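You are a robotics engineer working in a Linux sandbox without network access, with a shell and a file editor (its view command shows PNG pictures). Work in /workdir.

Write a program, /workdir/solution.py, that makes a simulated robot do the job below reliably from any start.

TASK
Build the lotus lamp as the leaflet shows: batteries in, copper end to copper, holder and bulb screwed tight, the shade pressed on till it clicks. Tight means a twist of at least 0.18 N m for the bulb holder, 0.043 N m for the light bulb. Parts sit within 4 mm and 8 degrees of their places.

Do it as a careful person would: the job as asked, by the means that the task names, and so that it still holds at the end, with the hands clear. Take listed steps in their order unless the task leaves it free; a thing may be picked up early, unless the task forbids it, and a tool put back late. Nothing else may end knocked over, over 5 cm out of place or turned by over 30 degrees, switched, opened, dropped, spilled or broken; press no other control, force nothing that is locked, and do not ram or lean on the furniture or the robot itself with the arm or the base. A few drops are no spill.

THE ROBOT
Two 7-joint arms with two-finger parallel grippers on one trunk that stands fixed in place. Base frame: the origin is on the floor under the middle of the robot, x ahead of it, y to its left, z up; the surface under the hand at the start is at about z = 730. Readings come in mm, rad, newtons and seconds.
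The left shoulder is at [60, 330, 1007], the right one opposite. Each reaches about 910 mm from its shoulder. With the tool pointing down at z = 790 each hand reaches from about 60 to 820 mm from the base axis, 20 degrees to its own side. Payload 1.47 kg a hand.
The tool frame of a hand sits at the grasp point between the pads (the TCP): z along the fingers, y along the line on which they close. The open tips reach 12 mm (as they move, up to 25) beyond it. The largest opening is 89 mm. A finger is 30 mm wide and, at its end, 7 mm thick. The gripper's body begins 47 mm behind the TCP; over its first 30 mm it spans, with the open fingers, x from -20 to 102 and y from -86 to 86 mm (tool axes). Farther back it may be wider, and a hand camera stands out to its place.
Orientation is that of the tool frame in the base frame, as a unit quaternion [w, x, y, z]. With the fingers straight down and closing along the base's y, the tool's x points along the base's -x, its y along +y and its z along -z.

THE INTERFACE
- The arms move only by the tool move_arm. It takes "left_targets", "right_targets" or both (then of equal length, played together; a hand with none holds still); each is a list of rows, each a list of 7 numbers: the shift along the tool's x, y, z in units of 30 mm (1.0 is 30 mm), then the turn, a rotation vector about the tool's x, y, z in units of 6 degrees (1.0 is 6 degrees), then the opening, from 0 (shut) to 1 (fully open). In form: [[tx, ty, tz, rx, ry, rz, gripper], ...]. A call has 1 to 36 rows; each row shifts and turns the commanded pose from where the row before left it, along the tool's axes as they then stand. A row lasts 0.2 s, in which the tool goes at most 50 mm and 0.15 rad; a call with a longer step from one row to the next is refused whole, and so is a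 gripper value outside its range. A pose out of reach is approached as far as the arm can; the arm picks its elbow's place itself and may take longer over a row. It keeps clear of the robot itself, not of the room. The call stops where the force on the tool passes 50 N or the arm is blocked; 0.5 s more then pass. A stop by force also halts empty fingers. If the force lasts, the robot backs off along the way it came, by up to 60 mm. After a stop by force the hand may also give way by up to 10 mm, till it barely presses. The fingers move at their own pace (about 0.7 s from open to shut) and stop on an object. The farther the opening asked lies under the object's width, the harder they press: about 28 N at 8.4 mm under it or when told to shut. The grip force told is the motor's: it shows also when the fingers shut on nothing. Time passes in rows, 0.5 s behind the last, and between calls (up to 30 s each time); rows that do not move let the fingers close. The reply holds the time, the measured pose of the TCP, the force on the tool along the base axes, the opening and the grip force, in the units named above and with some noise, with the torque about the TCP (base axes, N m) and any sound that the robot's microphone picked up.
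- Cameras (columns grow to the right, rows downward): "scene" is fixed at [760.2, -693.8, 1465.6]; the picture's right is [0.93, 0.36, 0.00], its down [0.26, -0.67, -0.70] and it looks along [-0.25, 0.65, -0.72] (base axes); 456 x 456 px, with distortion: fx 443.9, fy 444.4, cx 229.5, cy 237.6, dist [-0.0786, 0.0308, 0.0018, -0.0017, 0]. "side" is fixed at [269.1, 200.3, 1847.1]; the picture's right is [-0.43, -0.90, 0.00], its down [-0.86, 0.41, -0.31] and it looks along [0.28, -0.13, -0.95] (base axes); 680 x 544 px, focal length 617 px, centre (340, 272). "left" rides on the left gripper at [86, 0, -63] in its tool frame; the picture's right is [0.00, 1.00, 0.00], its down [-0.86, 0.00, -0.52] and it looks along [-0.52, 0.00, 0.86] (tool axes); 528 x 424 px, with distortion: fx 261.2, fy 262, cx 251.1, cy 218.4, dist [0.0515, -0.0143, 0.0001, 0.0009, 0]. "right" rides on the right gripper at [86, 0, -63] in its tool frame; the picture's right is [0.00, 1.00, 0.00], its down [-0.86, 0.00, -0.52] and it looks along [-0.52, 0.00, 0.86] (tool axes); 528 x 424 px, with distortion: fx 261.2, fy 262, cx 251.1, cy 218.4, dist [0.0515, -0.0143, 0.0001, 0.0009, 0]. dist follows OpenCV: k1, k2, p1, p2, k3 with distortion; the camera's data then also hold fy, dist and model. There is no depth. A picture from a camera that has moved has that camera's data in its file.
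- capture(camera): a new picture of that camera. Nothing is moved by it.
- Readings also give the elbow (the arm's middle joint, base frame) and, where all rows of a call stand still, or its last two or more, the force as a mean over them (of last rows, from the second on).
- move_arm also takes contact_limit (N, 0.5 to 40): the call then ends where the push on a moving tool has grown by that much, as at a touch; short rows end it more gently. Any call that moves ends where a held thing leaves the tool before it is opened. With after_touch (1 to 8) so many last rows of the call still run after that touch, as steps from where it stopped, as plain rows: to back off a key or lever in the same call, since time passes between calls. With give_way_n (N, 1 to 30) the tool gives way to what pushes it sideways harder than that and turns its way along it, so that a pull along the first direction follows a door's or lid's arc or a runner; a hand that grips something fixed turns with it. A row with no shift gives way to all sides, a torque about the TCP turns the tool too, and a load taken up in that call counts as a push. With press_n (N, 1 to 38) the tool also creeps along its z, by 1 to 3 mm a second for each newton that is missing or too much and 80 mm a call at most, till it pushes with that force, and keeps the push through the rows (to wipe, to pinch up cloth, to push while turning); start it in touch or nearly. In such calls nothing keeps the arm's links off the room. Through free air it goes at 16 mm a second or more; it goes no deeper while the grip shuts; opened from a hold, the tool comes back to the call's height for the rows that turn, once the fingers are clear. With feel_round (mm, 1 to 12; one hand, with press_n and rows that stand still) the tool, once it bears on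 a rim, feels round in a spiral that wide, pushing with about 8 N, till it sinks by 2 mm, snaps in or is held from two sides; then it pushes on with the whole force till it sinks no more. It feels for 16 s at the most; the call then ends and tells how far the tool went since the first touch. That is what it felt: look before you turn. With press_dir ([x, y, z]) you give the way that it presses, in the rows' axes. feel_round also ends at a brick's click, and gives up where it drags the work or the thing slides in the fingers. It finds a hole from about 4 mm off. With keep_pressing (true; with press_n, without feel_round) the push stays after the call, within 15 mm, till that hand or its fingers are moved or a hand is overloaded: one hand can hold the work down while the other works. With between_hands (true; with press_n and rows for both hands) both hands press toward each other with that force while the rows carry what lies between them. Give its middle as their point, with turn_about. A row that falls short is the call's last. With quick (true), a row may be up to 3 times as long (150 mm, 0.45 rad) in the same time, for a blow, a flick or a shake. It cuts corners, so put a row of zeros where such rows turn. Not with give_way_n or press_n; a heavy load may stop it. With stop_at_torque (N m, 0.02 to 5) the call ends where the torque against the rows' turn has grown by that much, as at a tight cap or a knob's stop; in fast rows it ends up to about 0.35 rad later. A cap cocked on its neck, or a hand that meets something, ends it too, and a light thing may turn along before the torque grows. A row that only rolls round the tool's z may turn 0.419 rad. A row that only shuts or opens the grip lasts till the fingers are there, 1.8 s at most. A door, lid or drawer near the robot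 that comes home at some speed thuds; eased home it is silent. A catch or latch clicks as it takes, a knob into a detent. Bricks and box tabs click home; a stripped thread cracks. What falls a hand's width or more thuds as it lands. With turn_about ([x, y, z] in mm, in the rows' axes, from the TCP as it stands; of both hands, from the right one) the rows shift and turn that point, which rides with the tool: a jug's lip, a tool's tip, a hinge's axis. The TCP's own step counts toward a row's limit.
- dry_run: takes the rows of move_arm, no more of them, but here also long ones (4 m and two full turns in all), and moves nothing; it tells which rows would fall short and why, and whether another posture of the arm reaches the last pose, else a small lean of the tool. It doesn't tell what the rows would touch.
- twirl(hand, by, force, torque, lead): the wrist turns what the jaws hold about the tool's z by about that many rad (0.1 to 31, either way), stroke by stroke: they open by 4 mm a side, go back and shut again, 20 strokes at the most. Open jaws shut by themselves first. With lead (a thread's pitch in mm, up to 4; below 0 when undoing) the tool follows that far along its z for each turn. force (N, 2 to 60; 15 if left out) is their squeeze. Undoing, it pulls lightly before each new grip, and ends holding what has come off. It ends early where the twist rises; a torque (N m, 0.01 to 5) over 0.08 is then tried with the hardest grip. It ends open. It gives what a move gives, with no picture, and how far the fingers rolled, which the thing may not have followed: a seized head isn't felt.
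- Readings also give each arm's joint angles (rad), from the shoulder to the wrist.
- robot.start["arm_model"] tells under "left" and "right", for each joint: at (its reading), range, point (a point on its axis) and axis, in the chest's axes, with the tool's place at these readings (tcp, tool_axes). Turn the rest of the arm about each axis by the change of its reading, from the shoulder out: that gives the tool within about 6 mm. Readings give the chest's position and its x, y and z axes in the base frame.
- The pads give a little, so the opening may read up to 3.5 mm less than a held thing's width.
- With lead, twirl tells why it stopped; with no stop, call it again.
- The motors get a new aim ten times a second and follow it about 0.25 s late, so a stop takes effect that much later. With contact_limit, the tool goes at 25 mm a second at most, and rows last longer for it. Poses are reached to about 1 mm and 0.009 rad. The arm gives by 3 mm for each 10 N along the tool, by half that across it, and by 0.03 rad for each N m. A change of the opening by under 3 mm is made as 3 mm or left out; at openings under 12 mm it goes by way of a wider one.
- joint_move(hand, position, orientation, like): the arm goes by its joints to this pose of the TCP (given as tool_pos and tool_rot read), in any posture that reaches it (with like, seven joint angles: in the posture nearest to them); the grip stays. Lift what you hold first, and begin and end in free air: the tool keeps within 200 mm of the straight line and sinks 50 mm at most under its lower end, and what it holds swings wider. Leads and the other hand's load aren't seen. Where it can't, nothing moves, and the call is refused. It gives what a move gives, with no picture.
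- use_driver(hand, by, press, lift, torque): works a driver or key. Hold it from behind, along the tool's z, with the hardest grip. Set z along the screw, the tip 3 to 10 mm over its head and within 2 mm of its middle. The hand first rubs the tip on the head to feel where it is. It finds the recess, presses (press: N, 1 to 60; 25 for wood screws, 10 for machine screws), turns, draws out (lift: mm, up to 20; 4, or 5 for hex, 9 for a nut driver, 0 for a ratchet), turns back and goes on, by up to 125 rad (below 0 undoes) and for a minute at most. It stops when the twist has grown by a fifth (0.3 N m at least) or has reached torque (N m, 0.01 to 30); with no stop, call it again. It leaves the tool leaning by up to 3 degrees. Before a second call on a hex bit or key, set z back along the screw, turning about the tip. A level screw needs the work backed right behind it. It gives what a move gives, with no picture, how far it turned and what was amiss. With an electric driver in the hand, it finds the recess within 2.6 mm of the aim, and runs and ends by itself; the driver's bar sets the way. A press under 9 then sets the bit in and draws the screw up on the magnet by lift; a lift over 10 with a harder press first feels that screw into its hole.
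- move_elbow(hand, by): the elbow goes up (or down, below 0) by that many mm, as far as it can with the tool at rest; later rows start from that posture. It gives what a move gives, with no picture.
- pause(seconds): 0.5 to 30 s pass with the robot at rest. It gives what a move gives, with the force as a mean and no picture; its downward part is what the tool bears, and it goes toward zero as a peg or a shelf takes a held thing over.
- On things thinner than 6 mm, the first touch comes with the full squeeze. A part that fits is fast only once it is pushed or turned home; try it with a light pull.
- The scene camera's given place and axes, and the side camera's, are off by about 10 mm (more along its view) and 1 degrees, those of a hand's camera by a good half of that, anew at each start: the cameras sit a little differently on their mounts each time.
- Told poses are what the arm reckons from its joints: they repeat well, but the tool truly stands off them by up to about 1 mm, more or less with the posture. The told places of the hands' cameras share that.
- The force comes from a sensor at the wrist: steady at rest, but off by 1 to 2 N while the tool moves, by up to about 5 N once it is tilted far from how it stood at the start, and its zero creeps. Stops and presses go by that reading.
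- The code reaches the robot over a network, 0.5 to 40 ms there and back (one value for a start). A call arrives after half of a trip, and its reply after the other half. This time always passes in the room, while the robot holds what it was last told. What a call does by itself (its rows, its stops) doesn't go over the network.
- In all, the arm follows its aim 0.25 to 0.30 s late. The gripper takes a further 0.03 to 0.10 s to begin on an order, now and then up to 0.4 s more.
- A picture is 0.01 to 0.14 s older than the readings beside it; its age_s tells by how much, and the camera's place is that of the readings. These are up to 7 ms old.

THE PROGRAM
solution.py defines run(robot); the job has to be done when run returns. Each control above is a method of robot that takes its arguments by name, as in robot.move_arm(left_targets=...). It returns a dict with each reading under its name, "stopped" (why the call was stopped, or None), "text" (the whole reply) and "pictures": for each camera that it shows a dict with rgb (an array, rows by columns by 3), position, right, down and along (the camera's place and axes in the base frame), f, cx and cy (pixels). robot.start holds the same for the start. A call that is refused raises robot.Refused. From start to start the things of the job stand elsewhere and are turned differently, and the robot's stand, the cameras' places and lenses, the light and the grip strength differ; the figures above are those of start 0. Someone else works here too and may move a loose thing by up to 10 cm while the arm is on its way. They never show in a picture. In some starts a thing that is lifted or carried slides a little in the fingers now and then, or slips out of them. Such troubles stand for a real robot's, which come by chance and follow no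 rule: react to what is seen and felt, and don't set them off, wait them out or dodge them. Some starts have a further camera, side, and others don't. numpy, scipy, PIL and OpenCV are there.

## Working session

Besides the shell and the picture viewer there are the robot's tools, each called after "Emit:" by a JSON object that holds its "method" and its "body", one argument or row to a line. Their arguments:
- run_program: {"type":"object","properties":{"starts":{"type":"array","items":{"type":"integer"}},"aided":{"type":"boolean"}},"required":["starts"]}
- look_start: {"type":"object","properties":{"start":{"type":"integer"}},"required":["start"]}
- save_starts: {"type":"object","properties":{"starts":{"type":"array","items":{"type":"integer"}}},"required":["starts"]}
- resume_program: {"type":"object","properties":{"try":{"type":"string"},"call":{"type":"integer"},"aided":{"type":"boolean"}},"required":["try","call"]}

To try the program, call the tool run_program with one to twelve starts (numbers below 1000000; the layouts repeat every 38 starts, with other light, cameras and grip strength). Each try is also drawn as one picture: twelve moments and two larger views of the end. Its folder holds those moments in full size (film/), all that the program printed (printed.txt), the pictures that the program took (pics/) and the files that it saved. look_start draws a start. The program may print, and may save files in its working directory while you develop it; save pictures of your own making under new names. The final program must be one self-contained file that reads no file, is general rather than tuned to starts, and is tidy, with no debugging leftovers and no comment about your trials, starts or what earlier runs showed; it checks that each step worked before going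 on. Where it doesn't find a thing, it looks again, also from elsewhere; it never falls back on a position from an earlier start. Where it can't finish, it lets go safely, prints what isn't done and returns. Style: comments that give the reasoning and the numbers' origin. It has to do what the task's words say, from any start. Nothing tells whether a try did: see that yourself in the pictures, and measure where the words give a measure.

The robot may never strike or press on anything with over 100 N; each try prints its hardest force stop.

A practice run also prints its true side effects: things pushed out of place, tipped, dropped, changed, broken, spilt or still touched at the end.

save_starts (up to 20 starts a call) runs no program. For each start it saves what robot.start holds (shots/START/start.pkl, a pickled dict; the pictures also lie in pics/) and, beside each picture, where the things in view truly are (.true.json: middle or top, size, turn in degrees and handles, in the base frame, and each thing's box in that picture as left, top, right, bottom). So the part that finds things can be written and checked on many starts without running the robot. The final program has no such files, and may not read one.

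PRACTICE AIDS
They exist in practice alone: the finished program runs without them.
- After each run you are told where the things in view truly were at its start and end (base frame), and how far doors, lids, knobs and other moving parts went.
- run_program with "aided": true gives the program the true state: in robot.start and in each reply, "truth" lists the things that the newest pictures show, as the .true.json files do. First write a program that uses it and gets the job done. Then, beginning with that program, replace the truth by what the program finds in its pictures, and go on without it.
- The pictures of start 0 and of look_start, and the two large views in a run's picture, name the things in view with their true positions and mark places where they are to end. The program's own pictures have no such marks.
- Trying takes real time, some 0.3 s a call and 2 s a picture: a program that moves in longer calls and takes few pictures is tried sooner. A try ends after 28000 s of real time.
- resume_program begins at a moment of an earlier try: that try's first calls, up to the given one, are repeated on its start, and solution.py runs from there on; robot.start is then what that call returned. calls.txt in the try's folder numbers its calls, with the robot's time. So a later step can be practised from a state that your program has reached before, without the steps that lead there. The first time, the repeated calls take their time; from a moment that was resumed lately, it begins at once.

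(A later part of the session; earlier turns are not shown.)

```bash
    def to_post(self, arm):
        if np.linalg.norm((arm.pose - self.post(arm))[:3, 3]) > 25:
            self.travel(arm, self.post(arm), FULL_GAP) if not self.held else arm.move(self.post(arm), gap=FULL_GAP)

    def watch(self):
        """The watcher's picture, without what the working hand covers."""
        view = self.other(self.worker).look()
        view.eye = view.eye - self.skew
        view.hide_hand(self.worker.pose, self.worker.gap)
        return view

    def inspect(self, arm, thing):
        """Corrects the thing's frame from two close pictures, which it returns."""
        self.make_way(arm, thing.centre)
        kind, views = thing.kind, self.look_at(arm, thing.centre, 165 + thing.kind.radius / 2)
        frame, score = best_fit(kind, thing.frame, views, 0.78)
        say("    inspect", round(score, 2), carry(frame, kind.shape.middle), frame[:3, 2], carry(frame, kind.shape.middle) - thing.centre)  # DBG
        draw(kind.shape, frame, views, "inspect " + kind.name)  # DBG
        if score < 0.45:
            self.refuted.append(thing.centre)
            raise Trouble(f"the {kind.name} is not where it was seen")
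        thing.frame = frame
        return views

    def plan_grasp(self, arm, thing, suits):
        """The best grasp that suits what is to be done with the part, as (cost, hand, width), or None."""
        for grasp in itertools.islice(self.room(arm, thing).grasps(arm, thing), 60):
            if suits(arm, inverse(grasp[1]) @ upright_in(grasp[1], thing)):
                return grasp
        return None

    def fetch(self, kind, suits, watched=True):
        """Takes up a part of the kind, in a way for which suits(arm, the part's frame in the tool's) holds."""
        thing = next((thing for thing in self.loose if thing.kind is kind), None)
        if thing is None:
            raise Trouble(f"no {kind.name} is to be seen")
        arm = min(self.arms, key=lambda arm: arm.distance(thing.centre))
        if watched:
            self.take_over(arm)
        views = self.inspect(arm, thing)
        grasp = self.plan_grasp(arm, thing, suits)
        if grasp is None or grasp[0] > 30:
            second = self.plan_grasp(self.other(arm), thing, suits)
            say("    other arm", grasp and grasp[0], second and second[0])  # DBG
            if second and (grasp is None or second[0] + 12 < grasp[0]):
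                arm = self.other(arm)
                if watched:
                    self.take_over(arm)
                views = self.inspect(arm, thing)
                grasp = self.plan_grasp(arm, thing, suits)
        if grasp is None:
            self.refuted.append(thing.centre)
            raise Trouble(f"there is no way to grip the {kind.name}")
        self.pick(arm, thing, views, *grasp[1:])
        return arm

    def pick(self, arm, thing, views, hand, width):
        kind = thing.kind
        thing.frame = upright_in(hand, thing)
        grip = inverse(thing.frame) @ hand
        say("    grasp", arm.side, hand[:3, 3], hand[:3, 2], round(arm.roll(hand)), "in part", grip[:3, 3], grip[:3, 2])  # DBG
        self.travel(arm, hand @ pose([0, 0, -45]), width + 9, [hand])
        # Someone may have moved it meanwhile, so it is looked at once more from right above.
        last = arm.look()
        before, thing.frame = thing.centre, fit(kind.shape, thing.frame, views + [last] * 2, 2.0, (2, 2, 1, 2, 2, 2))
        score = agreement(kind.shape, thing.frame, [last])
        say("    last look", round(score, 2), thing.centre - before)  # DBG
        draw(kind.shape, thing.frame, [last], "last")  # DBG
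        if score < 0.3:
            raise Trouble(f"the {kind.name} has moved")
        hand = shifted(hand, thing.centre - before)
        arm.move(hand @ pose([0, 0, -20]))
        if arm.touch(hand, 4):
            short = (inverse(arm.pose) @ hand)[2, 3]
            say("    touched", round(short, 1))  # DBG
            if short > 6:
                raise Trouble(f"the fingers met something beside the {kind.name}")
            arm.move(arm.command @ pose([0, 0, -0.5]), free=False)
        arm.fingers(0)
        say("    gap", arm.gap, arm.squeeze, arm.force)  # DBG
        if not -4 < arm.gap - width < 3:
            raise Trouble(f"the fingers did not close on the {kind.name}")
        # The pads centre the part and turn its axis along them.
        frame = inverse(arm.pose) @ thing.frame
        axis, middle = frame[:3, 2], carry(frame, UP * np.mean(kind.grips[0][1:]))
        frame = pose(middle * [1, 0, 1], turn(swing(axis, unit(axis * [1, 0, 1])))) @ shifted(frame, -middle)
        self.loose.remove(thing)
        self.held, self.origin = (arm, Thing(kind, frame)), thing
        arm.move(arm.drawn_in(shifted(arm.command, UP * 25)), step=15)
        arm.move(arm.drawn_in(shifted(arm.command, UP * 45)))

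    def check_grip(self, views):
        """Measures how the part sits in the fingers, since it may have slid."""
        arm, part = self.held
        guess, closing = arm.pose @ part.frame, arm.pose[:3, 1]
        across = unit(np.cross(closing, guess[:3, 2]))
        axes = np.c_[across, closing, np.cross(across, closing)]
        frame = fit(part.kind.shape, guess, views, 4.0, (3, 0.5, 3, 1.5, 8, 8), axes)
        score = agreement(part.kind.shape, frame, views)
        say("    in hand", round(score, 2), (carry(frame, part.kind.shape.middle) - carry(guess, part.kind.shape.middle)) @ axes, turn_vector(frame[:3, :3] @ guess[:3, :3].T) @ axes, arm.gap)  # DBG
        draw(part.kind.shape, frame, views, "in hand")  # DBG
        if arm.gap < 5 or score < 0.25:
            raise Trouble(f"the {part.kind.name} is not in the fingers as it was taken")
        part.frame = inverse(arm.pose) @ frame

    def carried(self):
        arm, part = self.held
        return Thing(part.kind, arm.pose @ part.frame)

    def let_go(self, arm, room=8):
        arm.fingers(min(arm.gap + room, FULL_GAP))
        self.held = None

    def rise(self, arm):
        """Lifts the hand straight up, near the lamp till the fingers and their load are above it."""
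        lowest = min(arm.pose[2, 3] - 25, self.carried().cloud[:, 2].min() if self.held else np.inf)
        near = np.linalg.norm((arm.pose - self.lamp.frame)[:2, 3]) < 110
        level_ = self.lamp.frame[2, 3] + self.lamp.top + 15 if near else TABLE + 70
        if lowest < level_:
            arm.move(arm.drawn_in(shifted(arm.command, UP * (level_ - lowest))), step=25)

    def put_back(self):
        """Sets the part in the fingers down where it came from."""
        arm, part = self.held
        if arm.gap > 5:
            self.rise(arm)
            hand = self.origin.frame @ inverse(part.frame)
            self.travel(arm, arm.drawn_in(shifted(hand, UP * 70)), then=[hand])
            arm.move(shifted(hand, UP * 15))
            arm.touch(shifted(hand, -UP), 4)
        self.let_go(arm)

    def clear_hands(self):
        """Brings both hands to rest, empty, from wherever a step has left them."""
        if self.held:
            try:
                self.put_back()
            except Trouble as trouble:
                print(f"Setting a part down: {trouble}.")
                arm = self.held[0]
                arm.touch(shifted(arm.command, UP * (TABLE - self.carried().cloud[:, 2].min())), 4)
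                self.let_go(arm)
        for arm in sorted(self.arms, key=lambda arm: -arm.pose[2, 3]):
            if arm.squeeze > 5:
                self.let_go(arm)
            if self.lamp:
                self.rise(arm)
            arm.rest()

E
cat > src/j_job.py <<'E'

# ---------------------------------------------------------------- the steps of the job

class Job(Bench):
    def steps(self):
        """The leaflet's steps in their order, each as its name, a method and that method's arguments."""
        steps = [("the first battery", self.insert_battery, 1), ("the second battery", self.insert_battery, -1)]
        for kind, seat, yaw in STACK:
            steps.append((f"the {kind.name} at {seat} mm", self.put_on, kind, seat, yaw))
            # The torques asked lie 40 % over those that count as tight; the pitches were measured.
            if kind is HOLDER:
                steps.append(("tightening the bulb holder", self.tighten, kind, seat, 1.25, 0.25))
            if kind is BULB:
                steps.append(("tightening the light bulb", self.tighten, kind, seat, 2.8, 0.06))
        return steps + [("pressing the shade home", self.press_shade)]

    # ---- the lamp's place

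    def best_stand(self):
        """A place for the lamp on the bare table that both hands reach from above, and a turn for the batteries."""
        grid, here = self.map.grid, self.lamp.frame[:3, 3]
        parts = self.map.distances(self.map.footprint(np.vstack([thing.cloud for thing in self.loose] + [grid[0, :1]])))
        reach = np.max([arm.distance(grid) for arm in self.arms], axis=0)
        # Straight down and above the stem, a hand reaches 660 mm; beside the lamp it needs 170 mm to work.
        cost = 0.4 * np.maximum(reach - 560, 0) + 5 * np.maximum(reach - 645, 0) + 0.3 * np.maximum(170 - parts, 0)
        cost += 0.5 * np.maximum(430 - grid[..., 0], 0)
        for space, least in ((parts, 72), (self.map.distances(self.map.boards), 64),
                             (self.map.distances(~self.map.table), 85)):
            cost += 20 * np.maximum(least - space, 0)
        flat = self.lamp.frame[2, 3] < TABLE + 1
        spot = here
        if not flat or cost[self.map.cells(here)] > cost.min() + 15:
            # It is carried just above the boards, so its way must not lead nearer to a part than it stands.
            least = min(64, parts[self.map.cells(here)] - 3)
            spots = grid.reshape(-1, 3)[np.argsort(cost, axis=None)[:6000]]
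            spot = next((s for s in spots if parts[self.map.cells(np.linspace(here, s, 40))].min() > least), here)
        yaw = bearing(self.lamp.frame[:3, 0])
        if self.lamp.count(BATTERY) < 2:
            # With the cradles across the right arm's line, that hand can lean along them from either end.
            off = wrap(self.arms[1].heading(spot) + 90 - yaw, 180)
            yaw += off if abs(off) > 20 or spot is not here else 0
        return pose([*spot[:2], TABLE], turn(UP * yaw))

    def stand_lamp(self):
        """Moves the lamp to its best place, if it is not there, by its stem or else by the bulb holder."""
        goal = self.best_stand()
        say("  stand", self.lamp.frame[:3, 3], round(bearing(self.lamp.frame[:3, 0])), "->", goal[:3, 3], round(bearing(goal[:3, 0])))  # DBG
        if np.allclose(goal, self.lamp.frame, atol=0.05, rtol=0):
            return
        arm = min(self.arms, key=lambda arm: arm.distance(self.lamp.frame[:3, 3]))
        self.measure_lamp(arm)
        goal = self.best_stand()
        handle = next((part for part in self.lamp.parts if part.kind is HOLDER), self.lamp.parts[1])
        rest = np.vstack([part.cloud for part in self.lamp.parts if part is not handle])
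        room = self.room(arm, lamp=carry(self.lamp.frame, rest))
        for _, hand, width in room.grasps(arm, Thing(handle.kind, self.lamp.frame @ handle.frame)):
            end = goal @ inverse(self.lamp.frame) @ hand
            if abs(hand[:3, 1] @ self.lamp.frame[:3, 2]) < 0.02 and arm.strain(end) < 5:
                break
        else:
            raise Trouble("there is no way to grip the lamp")
        say("    grasp", arm.side, hand[:3, 3], hand[:3, 2], round(arm.roll(hand)), round(arm.roll(end)))  # DBG
        self.travel(arm, arm.drawn_in(shifted(hand, UP * 45)), width + 20, [hand, end])
        if arm.touch(hand, 4):
            raise Trouble("the fingers met something above the lamp")
        arm.fingers(0)
        say("    gap", arm.gap)  # DBG
        if abs(arm.gap - width) > 4:
            raise Trouble("the fingers did not close on the lamp")
        try:
            # The arm sags 4 mm under the lamp's 12 N, which leaves 4 mm above the boards.
            arm.move(shifted(hand, UP * 14), step=5, free=False)
            say("    lifted", arm.force, arm.pose[:3, 3])  # DBG
            arm.move(shifted(end, UP * 14), step=8, free=False)
        finally:
            arm.touch(shifted(arm.command, UP * (end[2, 3] - arm.command[2, 3])), 16, 2)
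            self.lamp.frame = arm.command @ inverse(end) @ goal
            self.lamp.frame = pose([*self.lamp.frame[:2, 3], TABLE], turn(UP * bearing(self.lamp.frame[:3, 0])))
            self.let_go(arm, 20)
            self.rise(arm)

    # ---- batteries

    def cradle_poses(self, arm, part, seat):
        """Hand poses that lay a battery, sitting so in the tool, in its seat: (tipped, level), or None.

        The hand is rolled about the battery, as little as it takes to keep 6 mm from the stem.
        """
        room, boxes, axis = self.room(arm), gripper_boxes(20), seat[:3, 2]
        stem, across = carry(self.lamp.frame, STEM.cloud), np.cross(axis, UP)
        flat_end = carry(seat, -25 * UP)
        tip = pose(flat_end, turn(9 * across)) @ pose(-flat_end)
        hands = [seat @ pose(rot=turn(UP * spin)) @ inverse(part) for spin in range(0, 360, 3)]
        hands = [hand for hand in hands if hand[2, 2] < 0 and abs(hand[2, 1]) < 0.4]
        for hand in sorted(hands, key=lambda hand: abs(hand[2, 1])):
            both = [shifted(tip @ hand, UP * 8), shifted(hand, UP * 3)]
            if arm.strain(hand) < 12 and all(box_distance(each, boxes, stem) > 6 and room.headroom(each, boxes) > 0
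                                             and room.clearance(arm, each, boxes[6:]) > 5 for each in both):
                return tip @ hand, hand
        return None

    def insert_battery(self, side):
        """The plates leave only 1.6 mm of play, so the flat end goes in first and feels its way to its plate."""
        near = min(self.arms, key=lambda arm: arm.sign)
        self.make_way(near, self.lamp.frame[:3, 3])
        copper = self.lamp.copper_end(side, self.measure_lamp(near))
        seat = pose([0, side * CRADLE, 21], turn([0, 90 * copper, 0]))
        for _ in range(3):
            arm = self.fetch(BATTERY, lambda arm, part: self.cradle_poses(arm, part, self.lamp.frame @ seat), False)
            self.make_way(arm, self.lamp.frame[:3, 3])
            for _ in range(4):
                if self.lay_battery(arm, seat):
                    break
            else:
                raise Trouble("the battery does not go into its cradle")
            self.let_go(arm, 5.5)
            back = -unit(arm.command[:3, 2] * [1, 1, 0])
            views = []
            for way in ([UP * 25, back * 35], [back * 55 + UP * 20]):
                arm.move(*(shifted(arm.command, by) for by in np.cumsum(way, axis=0)), step=15)
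                views.append(arm.look())
            self.lamp.locate(views)
            frame, score = best_fit(BATTERY, self.lamp.frame @ seat, views, 0.6)
            off = inverse(self.lamp.frame @ seat) @ frame
            say("    SEAT battery", round(score, 2), off[:3, 3], off[:3, 2])  # DBG
            draw(BATTERY.shape, frame, views, "seat")  # DBG
            if score < 0.4:
                raise Trouble("the battery is not in its cradle")
            if np.linalg.norm(off[:3, 3]) < 3.5 and off[2, 2] > np.cos(np.radians(6)):
                return self.lamp.add(BATTERY, seat)
            self.loose.insert(0, Thing(BATTERY, frame))
        raise Trouble("the battery does not lie flat in its cradle")

    def lay_battery(self, arm, seat):
        part = self.held[1]

        def poses():
            found = self.cradle_poses(arm, part.frame, self.lamp.frame @ seat)
            if found is None:
                raise Trouble("the hand cannot reach the cradle with the battery")
            return found

        # The hand comes from behind, where the camera sees the foot past the fingers: first from above the stem.
        for behind, above in ((95, 235), (40, 25)):
            hand = poses()[1]
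            back = -unit(hand[:3, 2] * [1, 1, 0])
            if above > 100:
                self.travel(arm, shifted(hand, back * behind + UP * above), then=[shifted(hand, back * behind), hand])
            else:
                arm.move(shifted(hand, back * 95 + UP * 45), shifted(hand, back * behind + UP * above), step=30)
            view = arm.look()
            self.check_grip([view])
            view.hide(self.carried().cloud)
            moved = self.lamp.locate([view])
            draw(self.lamp, self.lamp.frame, [view], "foot")  # DBG
            if moved > 15:
                return False
        tipped, hand = poses()
        plate = -(self.lamp.frame @ seat)[:3, 2]
        arm.move(shifted(tipped, UP * 20 - plate * 4), step=15)
        if arm.touch(shifted(tipped, UP * 8 - plate * 4), 5, 2):
            say("    stopped above the cradle", arm.pose[:3, 3] - tipped[:3, 3])  # DBG
        met = arm.touch(shifted(arm.command, plate * 6.5), 4, 0.8)
        along = plate * ((arm.pose - tipped)[:3, 3] @ plate - 0.7)
        say("    slid", met, (arm.pose - tipped)[:3, 3] @ plate, arm.force)  # DBG
        arm.move(shifted(hand, along + UP * 8), step=2, free=False)
        arm.touch(shifted(hand, along - UP), 6, 1.5)
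        high = (arm.pose - hand)[2, 3]
        say("    lowered", round(high, 1), arm.force, "roll", round(np.degrees(np.arcsin(hand[2, 1]))))  # DBG
        if high > 4.5:
            arm.move(shifted(arm.command, UP * 20), step=10)
            arm.move(shifted(arm.command, back * 95))
        return high <= 4.5

    # ---- the parts on the stem

    @staticmethod
    def rim(kind):
        """The height at which a part's underside meets what it goes onto: the holder's neck or the stem's top."""
        return 249 if kind in (BULB, SHADE) else STEM_TOP

    def placing(self, arm, kind, part, seat, yaw):
        """The part's frame on the lamp, in that of its equal turns which is best for the hand, or None."""
        room, boxes = self.room(arm), gripper_boxes(kind.grips[0][0] + 4)
        watcher = hand_cloud(self.post(self.other(arm)))
        options = []
        for spin in np.arange(0, 360, kind.period or 10):
            target = pose(UP * seat, turn(UP * (90 + yaw + spin)))
            hand = self.lamp.frame @ target @ inverse(part)
            high = shifted(hand, UP * (self.lamp.top + 15 - seat))
            # With the camera's side toward the watcher, the watcher sees the part between the fingers.
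            cost = arm.strain(high) + abs(wrap(split(hand[:3, :3])[1] + 90 * arm.sign)) / 15
            options.append((cost + 2 * (40 - box_distance(high, boxes, watcher)), hand, target))
        for cost, hand, target in sorted(options, key=lambda option: option[0])[:6]:
            entered = shifted(hand, UP * max(0, self.rim(kind) - 7 - seat - 6 * (kind is SHADE)))
            if cost < 60 and box_distance(entered, boxes, self.lamp.cloud) > 0.5:
                return target
        return None

    def put_on(self, kind, seat, yaw):
        arm = self.fetch(kind, lambda arm, part: self.placing(arm, kind, part, seat, yaw) is not None)
        part = self.held[1]
        for _ in range(5):
            target = self.placing(arm, kind, part.frame, seat, yaw)
            if target is None:
                raise Trouble(f"the hand cannot reach the lamp with the {kind.name}")
            # It rises to the lamp's height well beside it, in case the lamp has been moved.
            hover = shifted(self.lamp.frame @ target @ inverse(part.frame), UP * (self.lamp.top + 15 - seat))
            self.travel(arm, arm.drawn_in(shifted(hover, -130 * level(90 * -arm.sign * 0.75))), then=[hover])
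            self.to_post(self.other(arm))
            arm.move(hover)
            views = [self.watch(), arm.look()]
            if self.find_lamp_past(views[0]) < 15:
                self.check_grip(views)
                if self.thread(arm, target):
                    break
        else:
            raise Trouble(f"the {kind.name} does not go onto the lamp")
        self.let_go(arm, 4.5 if kind is CROWN else 8)
        if arm.command[2, 2] > -0.6:        # level fingers are drawn out backward
            arm.move(arm.command @ pose([0, 0, -60]), step=15)
        self.rise(arm)
        self.check_seat(kind, target)

    def find_lamp_past(self, view):
        """Follows the lamp in the watcher's picture, past the carried part; tells how far it has moved."""
        clear = view.clear.copy()
        if self.held:
            view.hide(self.carried().cloud)
        moved = self.lamp.locate([view], 1.5)
        draw(self.lamp, self.lamp.frame, [view], "watch")  # DBG
        view.clear = clear
        return moved

    def thread(self, arm, target):
        """Lowers the carried part onto the lamp as far as the hand can follow; true if it is on."""
        part, seat = self.held[1], target[2, 3]
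        hand, rim = self.lamp.frame @ target @ inverse(part.frame), self.rim(part.kind)

        def at(height):
            return shifted(hand, UP * (height - seat))

        def height():
            return self.carried().frame[2, 3] - self.lamp.frame[2, 3]

        boxes, lowest = gripper_boxes(arm.gap + (4.5 if part.kind is CROWN else 8)), rim - 7
        while lowest > seat - 1 and box_distance(at(lowest - 2), boxes, self.lamp.cloud) > 2.5:
            lowest -= 2
        arm.move(at(np.flatnonzero(self.lamp.girth).max() + 5), step=15)
        stopped = arm.touch(at(max(lowest, rim - 15)), 8)
        say("    entry", stopped, round(height() - rim, 1), arm.force, "lowest", lowest)  # DBG
        if height() > rim - 3.5:
            before = arm.pose  # DBG
            arm.press(8, feel_round=3.5)
            say("    FELT", round(height() - rim, 1), (arm.pose - before)[:3, 3], arm.stopped, arm.force)  # DBG
        elif not stopped:
            arm.touch(at(lowest), 6, 6)
        # Only if the lamp still stands under the part has the way down been the stem's.
        self.find_lamp_past(self.watch())
        beside = np.linalg.norm((self.carried().frame - self.lamp.frame)[:2, 3])
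        say("    down to", round(height(), 1), "beside", (self.carried().frame - self.lamp.frame)[:2, 3])  # DBG
        if height() < rim - 3.5 and beside < 6:
            return True
        self.rise(arm)
        return False

    def measure_part(self, kind, target):
        """How a part on the lamp stands, in the lamp's frame, and its agreement with both hands' pictures."""
        views = [self.watch(), self.worker.look()]
        frame = fit(kind.shape, self.lamp.frame @ target, views, 5.0, (1, 1, 4, 2, 2, 10))
        score, frame = agreement(kind.shape, frame, views), inverse(self.lamp.frame) @ frame
        say("    SEAT", kind.name, round(score, 2), (frame - target)[:3, 3], turn_vector(frame[:3, :3] @ target[:3, :3].T))  # DBG
        draw(kind.shape, self.lamp.frame @ frame, views, "seat")  # DBG
        return frame, score

    def check_seat(self, kind, target):
        loose = 5.5 * (kind in (HOLDER, BULB))      # a screw part stands this high on its thread
        frame, score = self.measure_part(kind, shifted(target, UP * loose))
        self.lamp.add(kind, pose(target[:3, 3], frame[:3, :3]) if kind.period else target)

    def over_lamp(self, height, gap):
        """Brings the working hand, pointing down, above the lamp; returns its pose at that height of the TCP."""
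        self.take_over(self.worker or min(self.arms, key=lambda arm: arm.distance(self.lamp.frame[:3, 3])))
        arm = self.worker
        for _ in range(3):
            hand = pose(carry(self.lamp.frame, UP * height), tool(arm.heading(self.lamp.frame[:3, 3])))
            above = shifted(hand, UP * (self.lamp.top + 45 - height))
            self.to_post(self.other(arm))
            self.travel(arm, above, gap, [hand])
            if self.find_lamp_past(self.watch()) < 2:
                return hand
        raise Trouble("the lamp does not stand still")

    def tighten(self, kind, seat, pitch, torque):
        width, low, _ = kind.grips[0]
        hand = self.over_lamp(seat + 5.5 + low + fingertip(width), width + 12)
        arm = self.worker
        if arm.touch(hand, 4):
            raise Trouble(f"the fingers met the {kind.name}")
        # The thread is about 5.5 mm long; three calls turn it 1.8 times that far.
        tight = False
        for _ in range(3):
            tight = tight or arm.twirl(by=0.6 * 2 * np.pi * 5.5 / pitch, force=15, torque=torque, lead=pitch)
            say("    twirl", arm.pose[:3, 3], arm.text)  # DBG
        self.rise(arm)
        frame, score = self.measure_part(kind, pose(UP * seat))
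        if not tight or frame[2, 3] > seat + 2.5:
            raise Trouble(f"the {kind.name} is not screwed home")

    def press_shade(self):
        """Pushes on the shade's tip, which the nearly shut fingers straddle, till it snaps in."""
        top = STACK[-1][1] + SHADE.height
        hand = self.over_lamp(top + 12, 12)
        arm = self.worker
        arm.heard = ""
        arm.touch(hand, 4)
        # The arm gives 0.3 mm for each newton, so the push grows in steps of 4 N, to 47 N at most.
        start = arm.command
        for depth in np.arange(1.3, 20, 1.3):
            arm.run([shifted(start, -UP * depth)] * 2)
            say("    press", arm.pose[2, 3], arm.force, arm.heard)  # DBG
            if arm.heard or arm.stopped or arm.force[2] > 44:
                break
        arm.lose_track()
        arm.move(shifted(arm.command, UP * 50), step=15)
        self.measure_part(SHADE, pose(UP * STACK[-1][1]))  # DBG
        if "snap" not in arm.heard and "click" not in arm.heard:
            raise Trouble("the shade has not clicked")


def run(robot):
    job = Job(robot)
    steps, fresh, failures = job.steps(), False, 0
    while steps and failures < 5:
        name, step, *arguments = steps[0]
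        say("==", name, "at", clock())  # DBG
        try:
            if not fresh:
                job.clear_hands()
                job.survey()
                job.stand_lamp()
                fresh = True
            step(*arguments)
            steps, failures = steps[1:], 0
        except (Trouble, robot.Refused) as trouble:
            print(f"At {name}: {trouble}.")
            say("!! TROUBLE", trouble, where())  # DBG
            fresh, failures = False, failures + 1
    try:
        job.clear_hands()
    except (Trouble, robot.Refused) as trouble:
        print(f"At the end: {trouble}.")
    print("Not done: " + ", ".join(step[0] for step in steps) + "." if steps else "The lamp is built.")
E
cat >> src/h_plan.py <<'E'

def upright_in(hand, thing):
    """The thing's frame; of a part with two like ends, the one whose z points up the tool or to the camera's side."""
    if thing.kind in (SLEEVE, SPACER) and thing.frame[:3, 2] @ (hand[:3, 0] - hand[:3, 2]) < 0:
        return thing.frame @ pose(2 * thing.kind.shape.middle, FLIP)
    return thing.frame

E
cat > src/dbg.py <<'E'


import builtins, pickle, time, traceback, os
_log = open('log.txt', 'a')
np.set_printoptions(precision=2, suppress=True, linewidth=200)
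def say(*a): builtins.print(*a, file=_log, flush=True)
_now = {'clock': 0, 'n': 0, 't0': time.time(), 'crops': [], 'k': 0}
def clock(): return '%.0f s, call %d, real %.0f' % (_now['clock'], _now['n'], time.time() - _now['t0'])
def where(): return [f'{f.name}:{f.lineno}' for f in traceback.extract_tb(__import__('sys').exc_info()[2])][1:]
_read = Arm.read
def read(self, reply):
    _read(self, reply); _now['clock'] = reply.get('clock', 0)
    self.text = ' | '.join(l for l in reply.get('text', '').split('\n') if not any(k in l for k in ('tool_', 'elbow', 'joint', 'chest', 'finger_', 'wrist_', 'clock', 'mean force')))
    if 'heard' in reply.get('text', ''): say('    HEARD', self.text)
Arm.read = read
_shots = []
def look(self):
    pic = self.robot.capture(camera=self.side)["pictures"][self.side]
    view = View(pic, self); view.number = len(_shots)
    _shots.append(dict(side=self.side, pose=self.pose, gap=self.gap, mount=self.mount, pic={k: (cv2.imencode('.png', np.asarray(v, np.uint8))[1] if k == 'rgb' else v) for k, v in pic.items()}))
    return view
Arm.look = look
_fits = []
def draw(shape, frame, views, label):
    _fits.append((label, frame, [(v.number, v.eye) for v in views]))
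    for v in views:
        pts = carry(frame, shape.edges(carry(inverse(frame), v.eye))[0])
        if not len(pts): continue
        uv = v.project(pts); lo, hi = np.clip(uv.min(0), 0, 528), np.clip(uv.max(0), 0, 528); c = (lo + hi) / 2; h = (hi - lo).max() * .6 + 6; S = 100 / h
        M = np.array([[S, 0, 100 - S * c[0]], [0, S, 100 - S * c[1]]]); im = cv2.warpAffine(v.rgb[..., ::-1].copy(), M, (200, 200), flags=cv2.INTER_CUBIC)
        im = (255 * (im / 255.) ** .8).astype(np.uint8)
        for q in uv[v.shows(pts)]: cv2.circle(im, tuple(int(a * 8) for a in M @ [*q, 1]), 3, (0, 0, 255), -1, cv2.LINE_AA, 3)
        cv2.putText(im, '%d %s' % (v.number, label), (2, 12), cv2.FONT_HERSHEY_SIMPLEX, .42, (0, 255, 255), 1)
        _now['crops'].append(im)
def dump():
    pickle.dump(dict(shots=_shots, fits=_fits, crops=[cv2.imencode('.jpg', c)[1] for c in _now['crops']]), open('dbg.pkl', 'wb'))
class _Counted:
    def __init__(s, r): s._r = r
    def __getattr__(s, k):
        f = getattr(s._r, k)
        if k in ('start', 'Refused'): return f
        def g(**kw):
            _now['n'] += 1
            return f(**kw)
        return g
_run = run
def run(robot):
    try: _run(_Counted(robot))
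    finally: say('end', clock()); dump()
E
cat > build.sh <<'E'
#!/bin/bash
# build.sh [final] [extra files]
cd /workdir
if [ "$1" = final ]; then cat src/[a-z]_*.py | grep -v '# DBG$' | python -c "
import sys,re; print(re.sub(r'\n{4,}','\n\n\n',sys.stdin.read()).rstrip())" > solution.py
else cat src/[a-z]_*.py "$@" src/dbg.py > solution.py; fi
python -m py_compile solution.py && wc -l solution.py
E
chmod +x build.sh; ./build.sh; python -m pyflakes solution.py 2>&1 | head
```

```text
1748 solution.py
python3.13: No module named pyflakes
```

```bash
cd /workdir && wc -l src/*.py && cat build.sh && cat src/a_base.py src/b_arm.py
```

```text
   79 src/a_base.py
  201 src/b_arm.py
  105 src/c_view.py
  162 src/d_fit.py
   49 src/dbg.py
   91 src/e_parts.py
  191 src/f_map.py
  109 src/g_lamp.py
  127 src/h_plan.py
  281 src/i_bench.py
  353 src/j_job.py
 1748 total
#!/bin/bash
# build.sh [final] [extra files]
cd /workdir
if [ "$1" = final ]; then cat src/[a-z]_*.py | grep -v '# DBG$' | python -c "
import sys,re; print(re.sub(r'\n{4,}','\n\n\n',sys.stdin.read()).rstrip())" > solution.py
else cat src/[a-z]_*.py "$@" src/dbg.py > solution.py; fi
python -m py_compile solution.py && wc -l solution.py
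import itertools

import cv2
import numpy as np
from scipy.optimize import least_squares
from scipy.spatial.transform import Rotation

UP = np.array([0.0, 0.0, 1.0])
TABLE = 730.0           # given height of the table top
BOARD = TABLE + 6       # the two parts boards are 6 mm thick
FULL_GAP = 88.8         # finger gap that the opening 1 reads


class Trouble(Exception):
    """A step did not go as planned; it can be tried again after a fresh look."""


# ---------------------------------------------------------------- geometry
# Poses are 4 x 4 matrices in the base frame, lengths are in mm, angles in degrees.

def unit(v):
    return v / np.maximum(np.linalg.norm(v, axis=-1, keepdims=True), 1e-9)


def wrap(angle, period=360.0):
    return (angle + period / 2) % period - period / 2


def bearing(v):
    return np.degrees(np.arctan2(v[1], v[0]))


def level(angle):
    """The level unit vector with that bearing."""
    return np.array([np.cos(np.radians(angle)), np.sin(np.radians(angle)), 0.0])


def turn(vector):
    """Rotation matrix of a rotation vector in degrees."""
    return cv2.Rodrigues(np.radians(np.array(vector, float)))[0]


def turn_vector(rot):
    return np.degrees(Rotation.from_matrix(rot).as_rotvec())


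def swing(a, b):
    """Rotation vector of the shortest turn that takes direction a to direction b."""
    axis = np.cross(a, b)
    return unit(axis) * np.degrees(np.arctan2(np.linalg.norm(axis), a @ b))


def pose(position=(0, 0, 0), rot=np.eye(3)):
    result = np.eye(4)
    result[:3, :3], result[:3, 3] = rot, position
    return result


def shifted(frame, by):
    return pose(frame[:3, 3] + by, frame[:3, :3])


def carry(frame, points):
    return points @ frame[:3, :3].T + frame[:3, 3]


inverse = np.linalg.inv
FINGERS_DOWN = np.diag([1.0, -1.0, -1.0])


def tool(yaw, lean=0.0):
    """Tool orientation with the camera side toward yaw and the fingers leaning toward that side."""
    return turn(UP * yaw) @ turn([0, -lean, 0]) @ FINGERS_DOWN


def split(rot):
    """A tool orientation as (swing of the fingers from straight down, yaw of the camera side)."""
    tip = swing(-UP, rot[:, 2])
    return tip, bearing(turn(-tip) @ rot[:, 0])


# ---------------------------------------------------------------- the arms

CAMERA = np.array([86.0, 0.0, -63.0])   # given place of a hand's camera in the tool frame
CAMERA_TILT = 31.0                      # it looks back toward the fingers by this much


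def fingertip(gap):
    """How far the tips reach beyond the TCP: they swing on 55 mm links, 12 open and 25 nearly shut."""
    return np.sqrt(55 ** 2 - (gap / 2 - 8.93) ** 2) - 30.04


def gripper_boxes(gap):
    """The hand as boxes (lowest and highest corner) in the tool frame: six for the fingers, then the rest."""
    pad, tip = gap / 2, fingertip(gap)
    finger = np.array([[[-15.5, pad, tip - 11], [15.5, pad + 7.5, tip]],
                       [[-16, pad, tip - 46], [16, pad + 14, tip - 11]],
                       [[-16, pad, tip - 75], [16, pad + 23, tip - 46]]])
    rest = [[[-12, -pad - 45, -100], [12, pad + 45, tip - 60]],     # knuckles
            [[-26, -55, -85], [26, 55, -46]],                       # palm
            [[-60, -48, -330], [42, 48, -83]],                      # motor and wrist
            [[24, -14, -110], [113, 14, -60]]]                      # camera on its bracket
    return np.concatenate([finger, np.sort(finger * [1, -1, 1], axis=1), rest])


def corners(box):
    return np.array(list(itertools.product(*box.T)))


def hand_cloud(hand):
    return carry(hand, np.vstack([box_edges(*box)[::5, 0] for box in gripper_boxes(FULL_GAP)]))


class Arm:
    """One arm. Rows count from the commanded pose, so that pose is tracked here."""

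    def __init__(self, robot, side):
        self.robot, self.side = robot, side
        self.sign = 1 if side == "left" else -1
        self.shoulder = np.array([60.0, 330.0 * self.sign, 1007.0])
        self.mount = np.zeros(6)        # how the camera sits off its told place
        self.heard = ""
        self.read(robot.start)
        self.command, self.adrift = self.pose, False
        self.opening = min(1.0, self.gap / FULL_GAP)

    def read(self, reply):
        w, x, y, z = reply[self.side + "_tool_rot"]
        self.pose = pose(reply[self.side + "_tool_pos"], Rotation.from_quat([x, y, z, w]).as_matrix())
        self.force = np.array(reply[self.side + "_wrist_force"])
        self.gap = reply[self.side + "_finger_gap"]
        self.squeeze = reply[self.side + "_finger_force"]
        self.joints = np.degrees(reply[self.side + "_joint angles"])
        self.stopped = reply.get("stopped") or ""
        self.heard += " ".join(line for line in reply.get("text", "").splitlines() if "heard" in line)

    def distance(self, point):
        return np.linalg.norm(point[..., :2] - self.shoulder[:2], axis=-1)

    def heading(self, point):
        return bearing(point[:2] - self.shoulder[:2])

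    def roll(self, goal):
        """About how far the last joint stands from the middle of its range of +-175 degrees."""
        return wrap(split(goal[:3, :3])[1] - self.heading(goal[:3, 3]))

    def wrist(self, goal):
        """Where the forearm ends: 247 up the tool and 76 beside it, toward the shoulder (from the arm's model)."""
        along, joint = goal[:3, 2], goal[:3, 3] - 247 * goal[:3, 2]
        toward = self.shoulder - joint
        return joint + 76 * unit(toward - along * (toward @ along))

    def stretch(self, goal):
        return np.linalg.norm(self.wrist(goal) - self.shoulder)

    def strain(self, goal):
        """A cost that is 0 for an easy pose and grows toward the ends of the arm's range."""
        stretch, roll = self.stretch(goal), abs(self.roll(goal))
        if not 175 < stretch < 632 or roll > 168:
            return np.inf
        return 0.3 * max(0, stretch - 600, (250 - stretch) / 2) + 0.15 * max(0, roll - 90) + max(0, roll - 140)

    def forearm(self, goal):
        """Points along the forearm (351 long, after an upper arm of 298), taking the elbow to be up."""
        wrist = self.wrist(goal)
        length, back = np.linalg.norm(self.shoulder - wrist), unit(self.shoulder - wrist)
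        along = np.clip((length ** 2 + 351 ** 2 - 298 ** 2) / (2 * length), -351, 351)
        elbow = wrist + along * back + np.sqrt(351 ** 2 - along ** 2) * unit(UP - back * back[2])
        return np.linspace(wrist, elbow, 7)

    def path(self, goals, step=45.0):
        """Poses, one a row, through the goals. The yaw takes the way round that the last joint allows."""
        at, (tip, yaw) = self.command[:3, 3], split(self.command[:3, :3])
        near = self.heading(at) + self.sign * self.joints[6]
        yaw = near + wrap(yaw - near)
        poses = []
        for goal in goals:
            to, (to_tip, to_yaw) = goal[:3, 3], split(goal[:3, :3])
            if abs(wrap(to_yaw - yaw)) < 25 and np.linalg.norm(to - at) < 150:
                to_yaw = yaw + wrap(to_yaw - yaw)
            else:
                to_yaw = self.heading(to) + self.roll(goal)
            angle = np.linalg.norm(to_tip - tip) + abs(to_yaw - yaw)
            count = int(max(np.linalg.norm(to - at) / step, angle / min(8.0, step))) + 1    # a row may turn 8.6
            for t in np.arange(1, count + 1) / count:
                rot = turn(tip + (to_tip - tip) * t) @ tool(yaw + (to_yaw - yaw) * t)
                poses.append(pose(at + (to - at) * t, rot))
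            at, tip, yaw = to, to_tip, to_yaw
        return poses

    def rows(self, poses):
        steps = [inverse(a) @ b for a, b in zip([self.command] + poses, poses)]
        rows = [np.r_[s[:3, 3] / 30, turn_vector(s[:3, :3]) / 6, self.opening] for s in steps]
        return {self.side + "_targets": np.round(rows, 6).tolist()}

    def can_reach(self, *goals):
        poses = self.path(goals)
        poses = poses[::-(len(poses) // 36 + 1)][::-1]
        return "every row is in reach" in self.robot.dry_run(**self.rows(poses))["text"]

    def run(self, poses, **options):
        for first in range(0, len(poses), 36):
            batch = poses[first:first + 36]
            self.read(self.robot.move_arm(**self.rows(batch), **options))
            self.command = batch[-1]
            if self.stopped:
                break

    def lose_track(self):
        self.command, self.adrift = self.pose, True

    def move(self, *goals, gap=None, step=45.0, free=True):
        """Goes through the goals and checks the arrival. free: the tool ends touching nothing."""
        if gap is not None:
            self.opening = min(1.0, gap / FULL_GAP)
        self.run(self.path(goals, step) + [goals[-1]])
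        miss = inverse(self.command) @ self.pose
        far = np.linalg.norm(miss[:3, 3]) > 6 or np.linalg.norm(turn_vector(miss[:3, :3])) > 3
        if self.stopped or (far and not self.adrift):
            self.lose_track()
            raise Trouble(f"the {self.side} hand did not arrive ({self.stopped or 'out of reach'})")
        if free:
            # The joints stick by about 0.5 mm, so one reading corrects only a third of the belief.
            share = 1.0 if self.adrift else 0.35
            self.command = self.command @ pose(miss[:3, 3] * share, turn(turn_vector(miss[:3, :3]) * share))
            self.adrift = False

    def touch(self, goal, limit, step=4.0):
        """Goes straight toward the goal; true if a push of that many newtons ended it early."""
        start = self.command[:3, 3]
        self.run(self.path([goal], step), contact_limit=limit)
        if not self.stopped:
            return False
        if "as much as was asked" not in self.stopped:
            self.lose_track()
            raise Trouble(f"the {self.side} hand was stopped ({self.stopped})")
        way = unit(goal[:3, 3] - start)
        self.command = pose(start + way * ((self.pose[:3, 3] - start) @ way), goal[:3, :3])
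        return True

    def fingers(self, gap):
        self.opening = min(1.0, gap / FULL_GAP)
        self.run([self.command] * 3)

    def press(self, newtons, **options):
        """Pushes straight down, however the tool stands."""
        self.run([self.command] * 2, press_n=newtons, press_dir=(-self.command[2, :3]).tolist(), **options)
        self.lose_track()

    def twirl(self, **options):
        """Turns what lies between the fingers clockwise; true once the twist has reached the torque asked."""
        self.read(self.robot.twirl(hand=self.side, **options))
        self.lose_track()
        self.opening = min(1.0, self.gap / FULL_GAP)
        return "rose to the torque" in self.stopped

    def rest(self, aside=0):
        """Goes beside the work, into the posture that leaves every joint the most room."""
        goal = pose([400 - aside / 2, 50 + (420 + aside) * self.sign, 1090], tool(0))
        if np.allclose(self.pose, goal, atol=0.1, rtol=0.01):
            return
        high = shifted(self.command, UP * max(0, goal[2, 3] - self.command[2, 3]))
        self.move(self.drawn_in(high))
        x, y, z, w = Rotation.from_matrix(goal[:3, :3]).as_quat().tolist()
        like = np.radians([-self.sign * self.heading(goal[:3, 3]), -25, 0, 122, 0, 83, 0])
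        try:
            self.read(self.robot.joint_move(hand=self.side, position=goal[:3, 3].tolist(),
                                            orientation=[w, x, y, z], like=like.tolist()))
            self.lose_track()
        except self.robot.Refused:
            self.move(goal)

    def drawn_in(self, goal):
        """The goal, moved level toward the shoulder as far as the arm's length demands."""
        while self.stretch(goal) > 625 and self.distance(goal[:3, 3]) > 300:
            goal = shifted(goal, -10 * level(self.heading(goal[:3, 3])))
        return goal

    def look(self):
        return View(self.robot.capture(camera=self.side)["pictures"][self.side], self)
```

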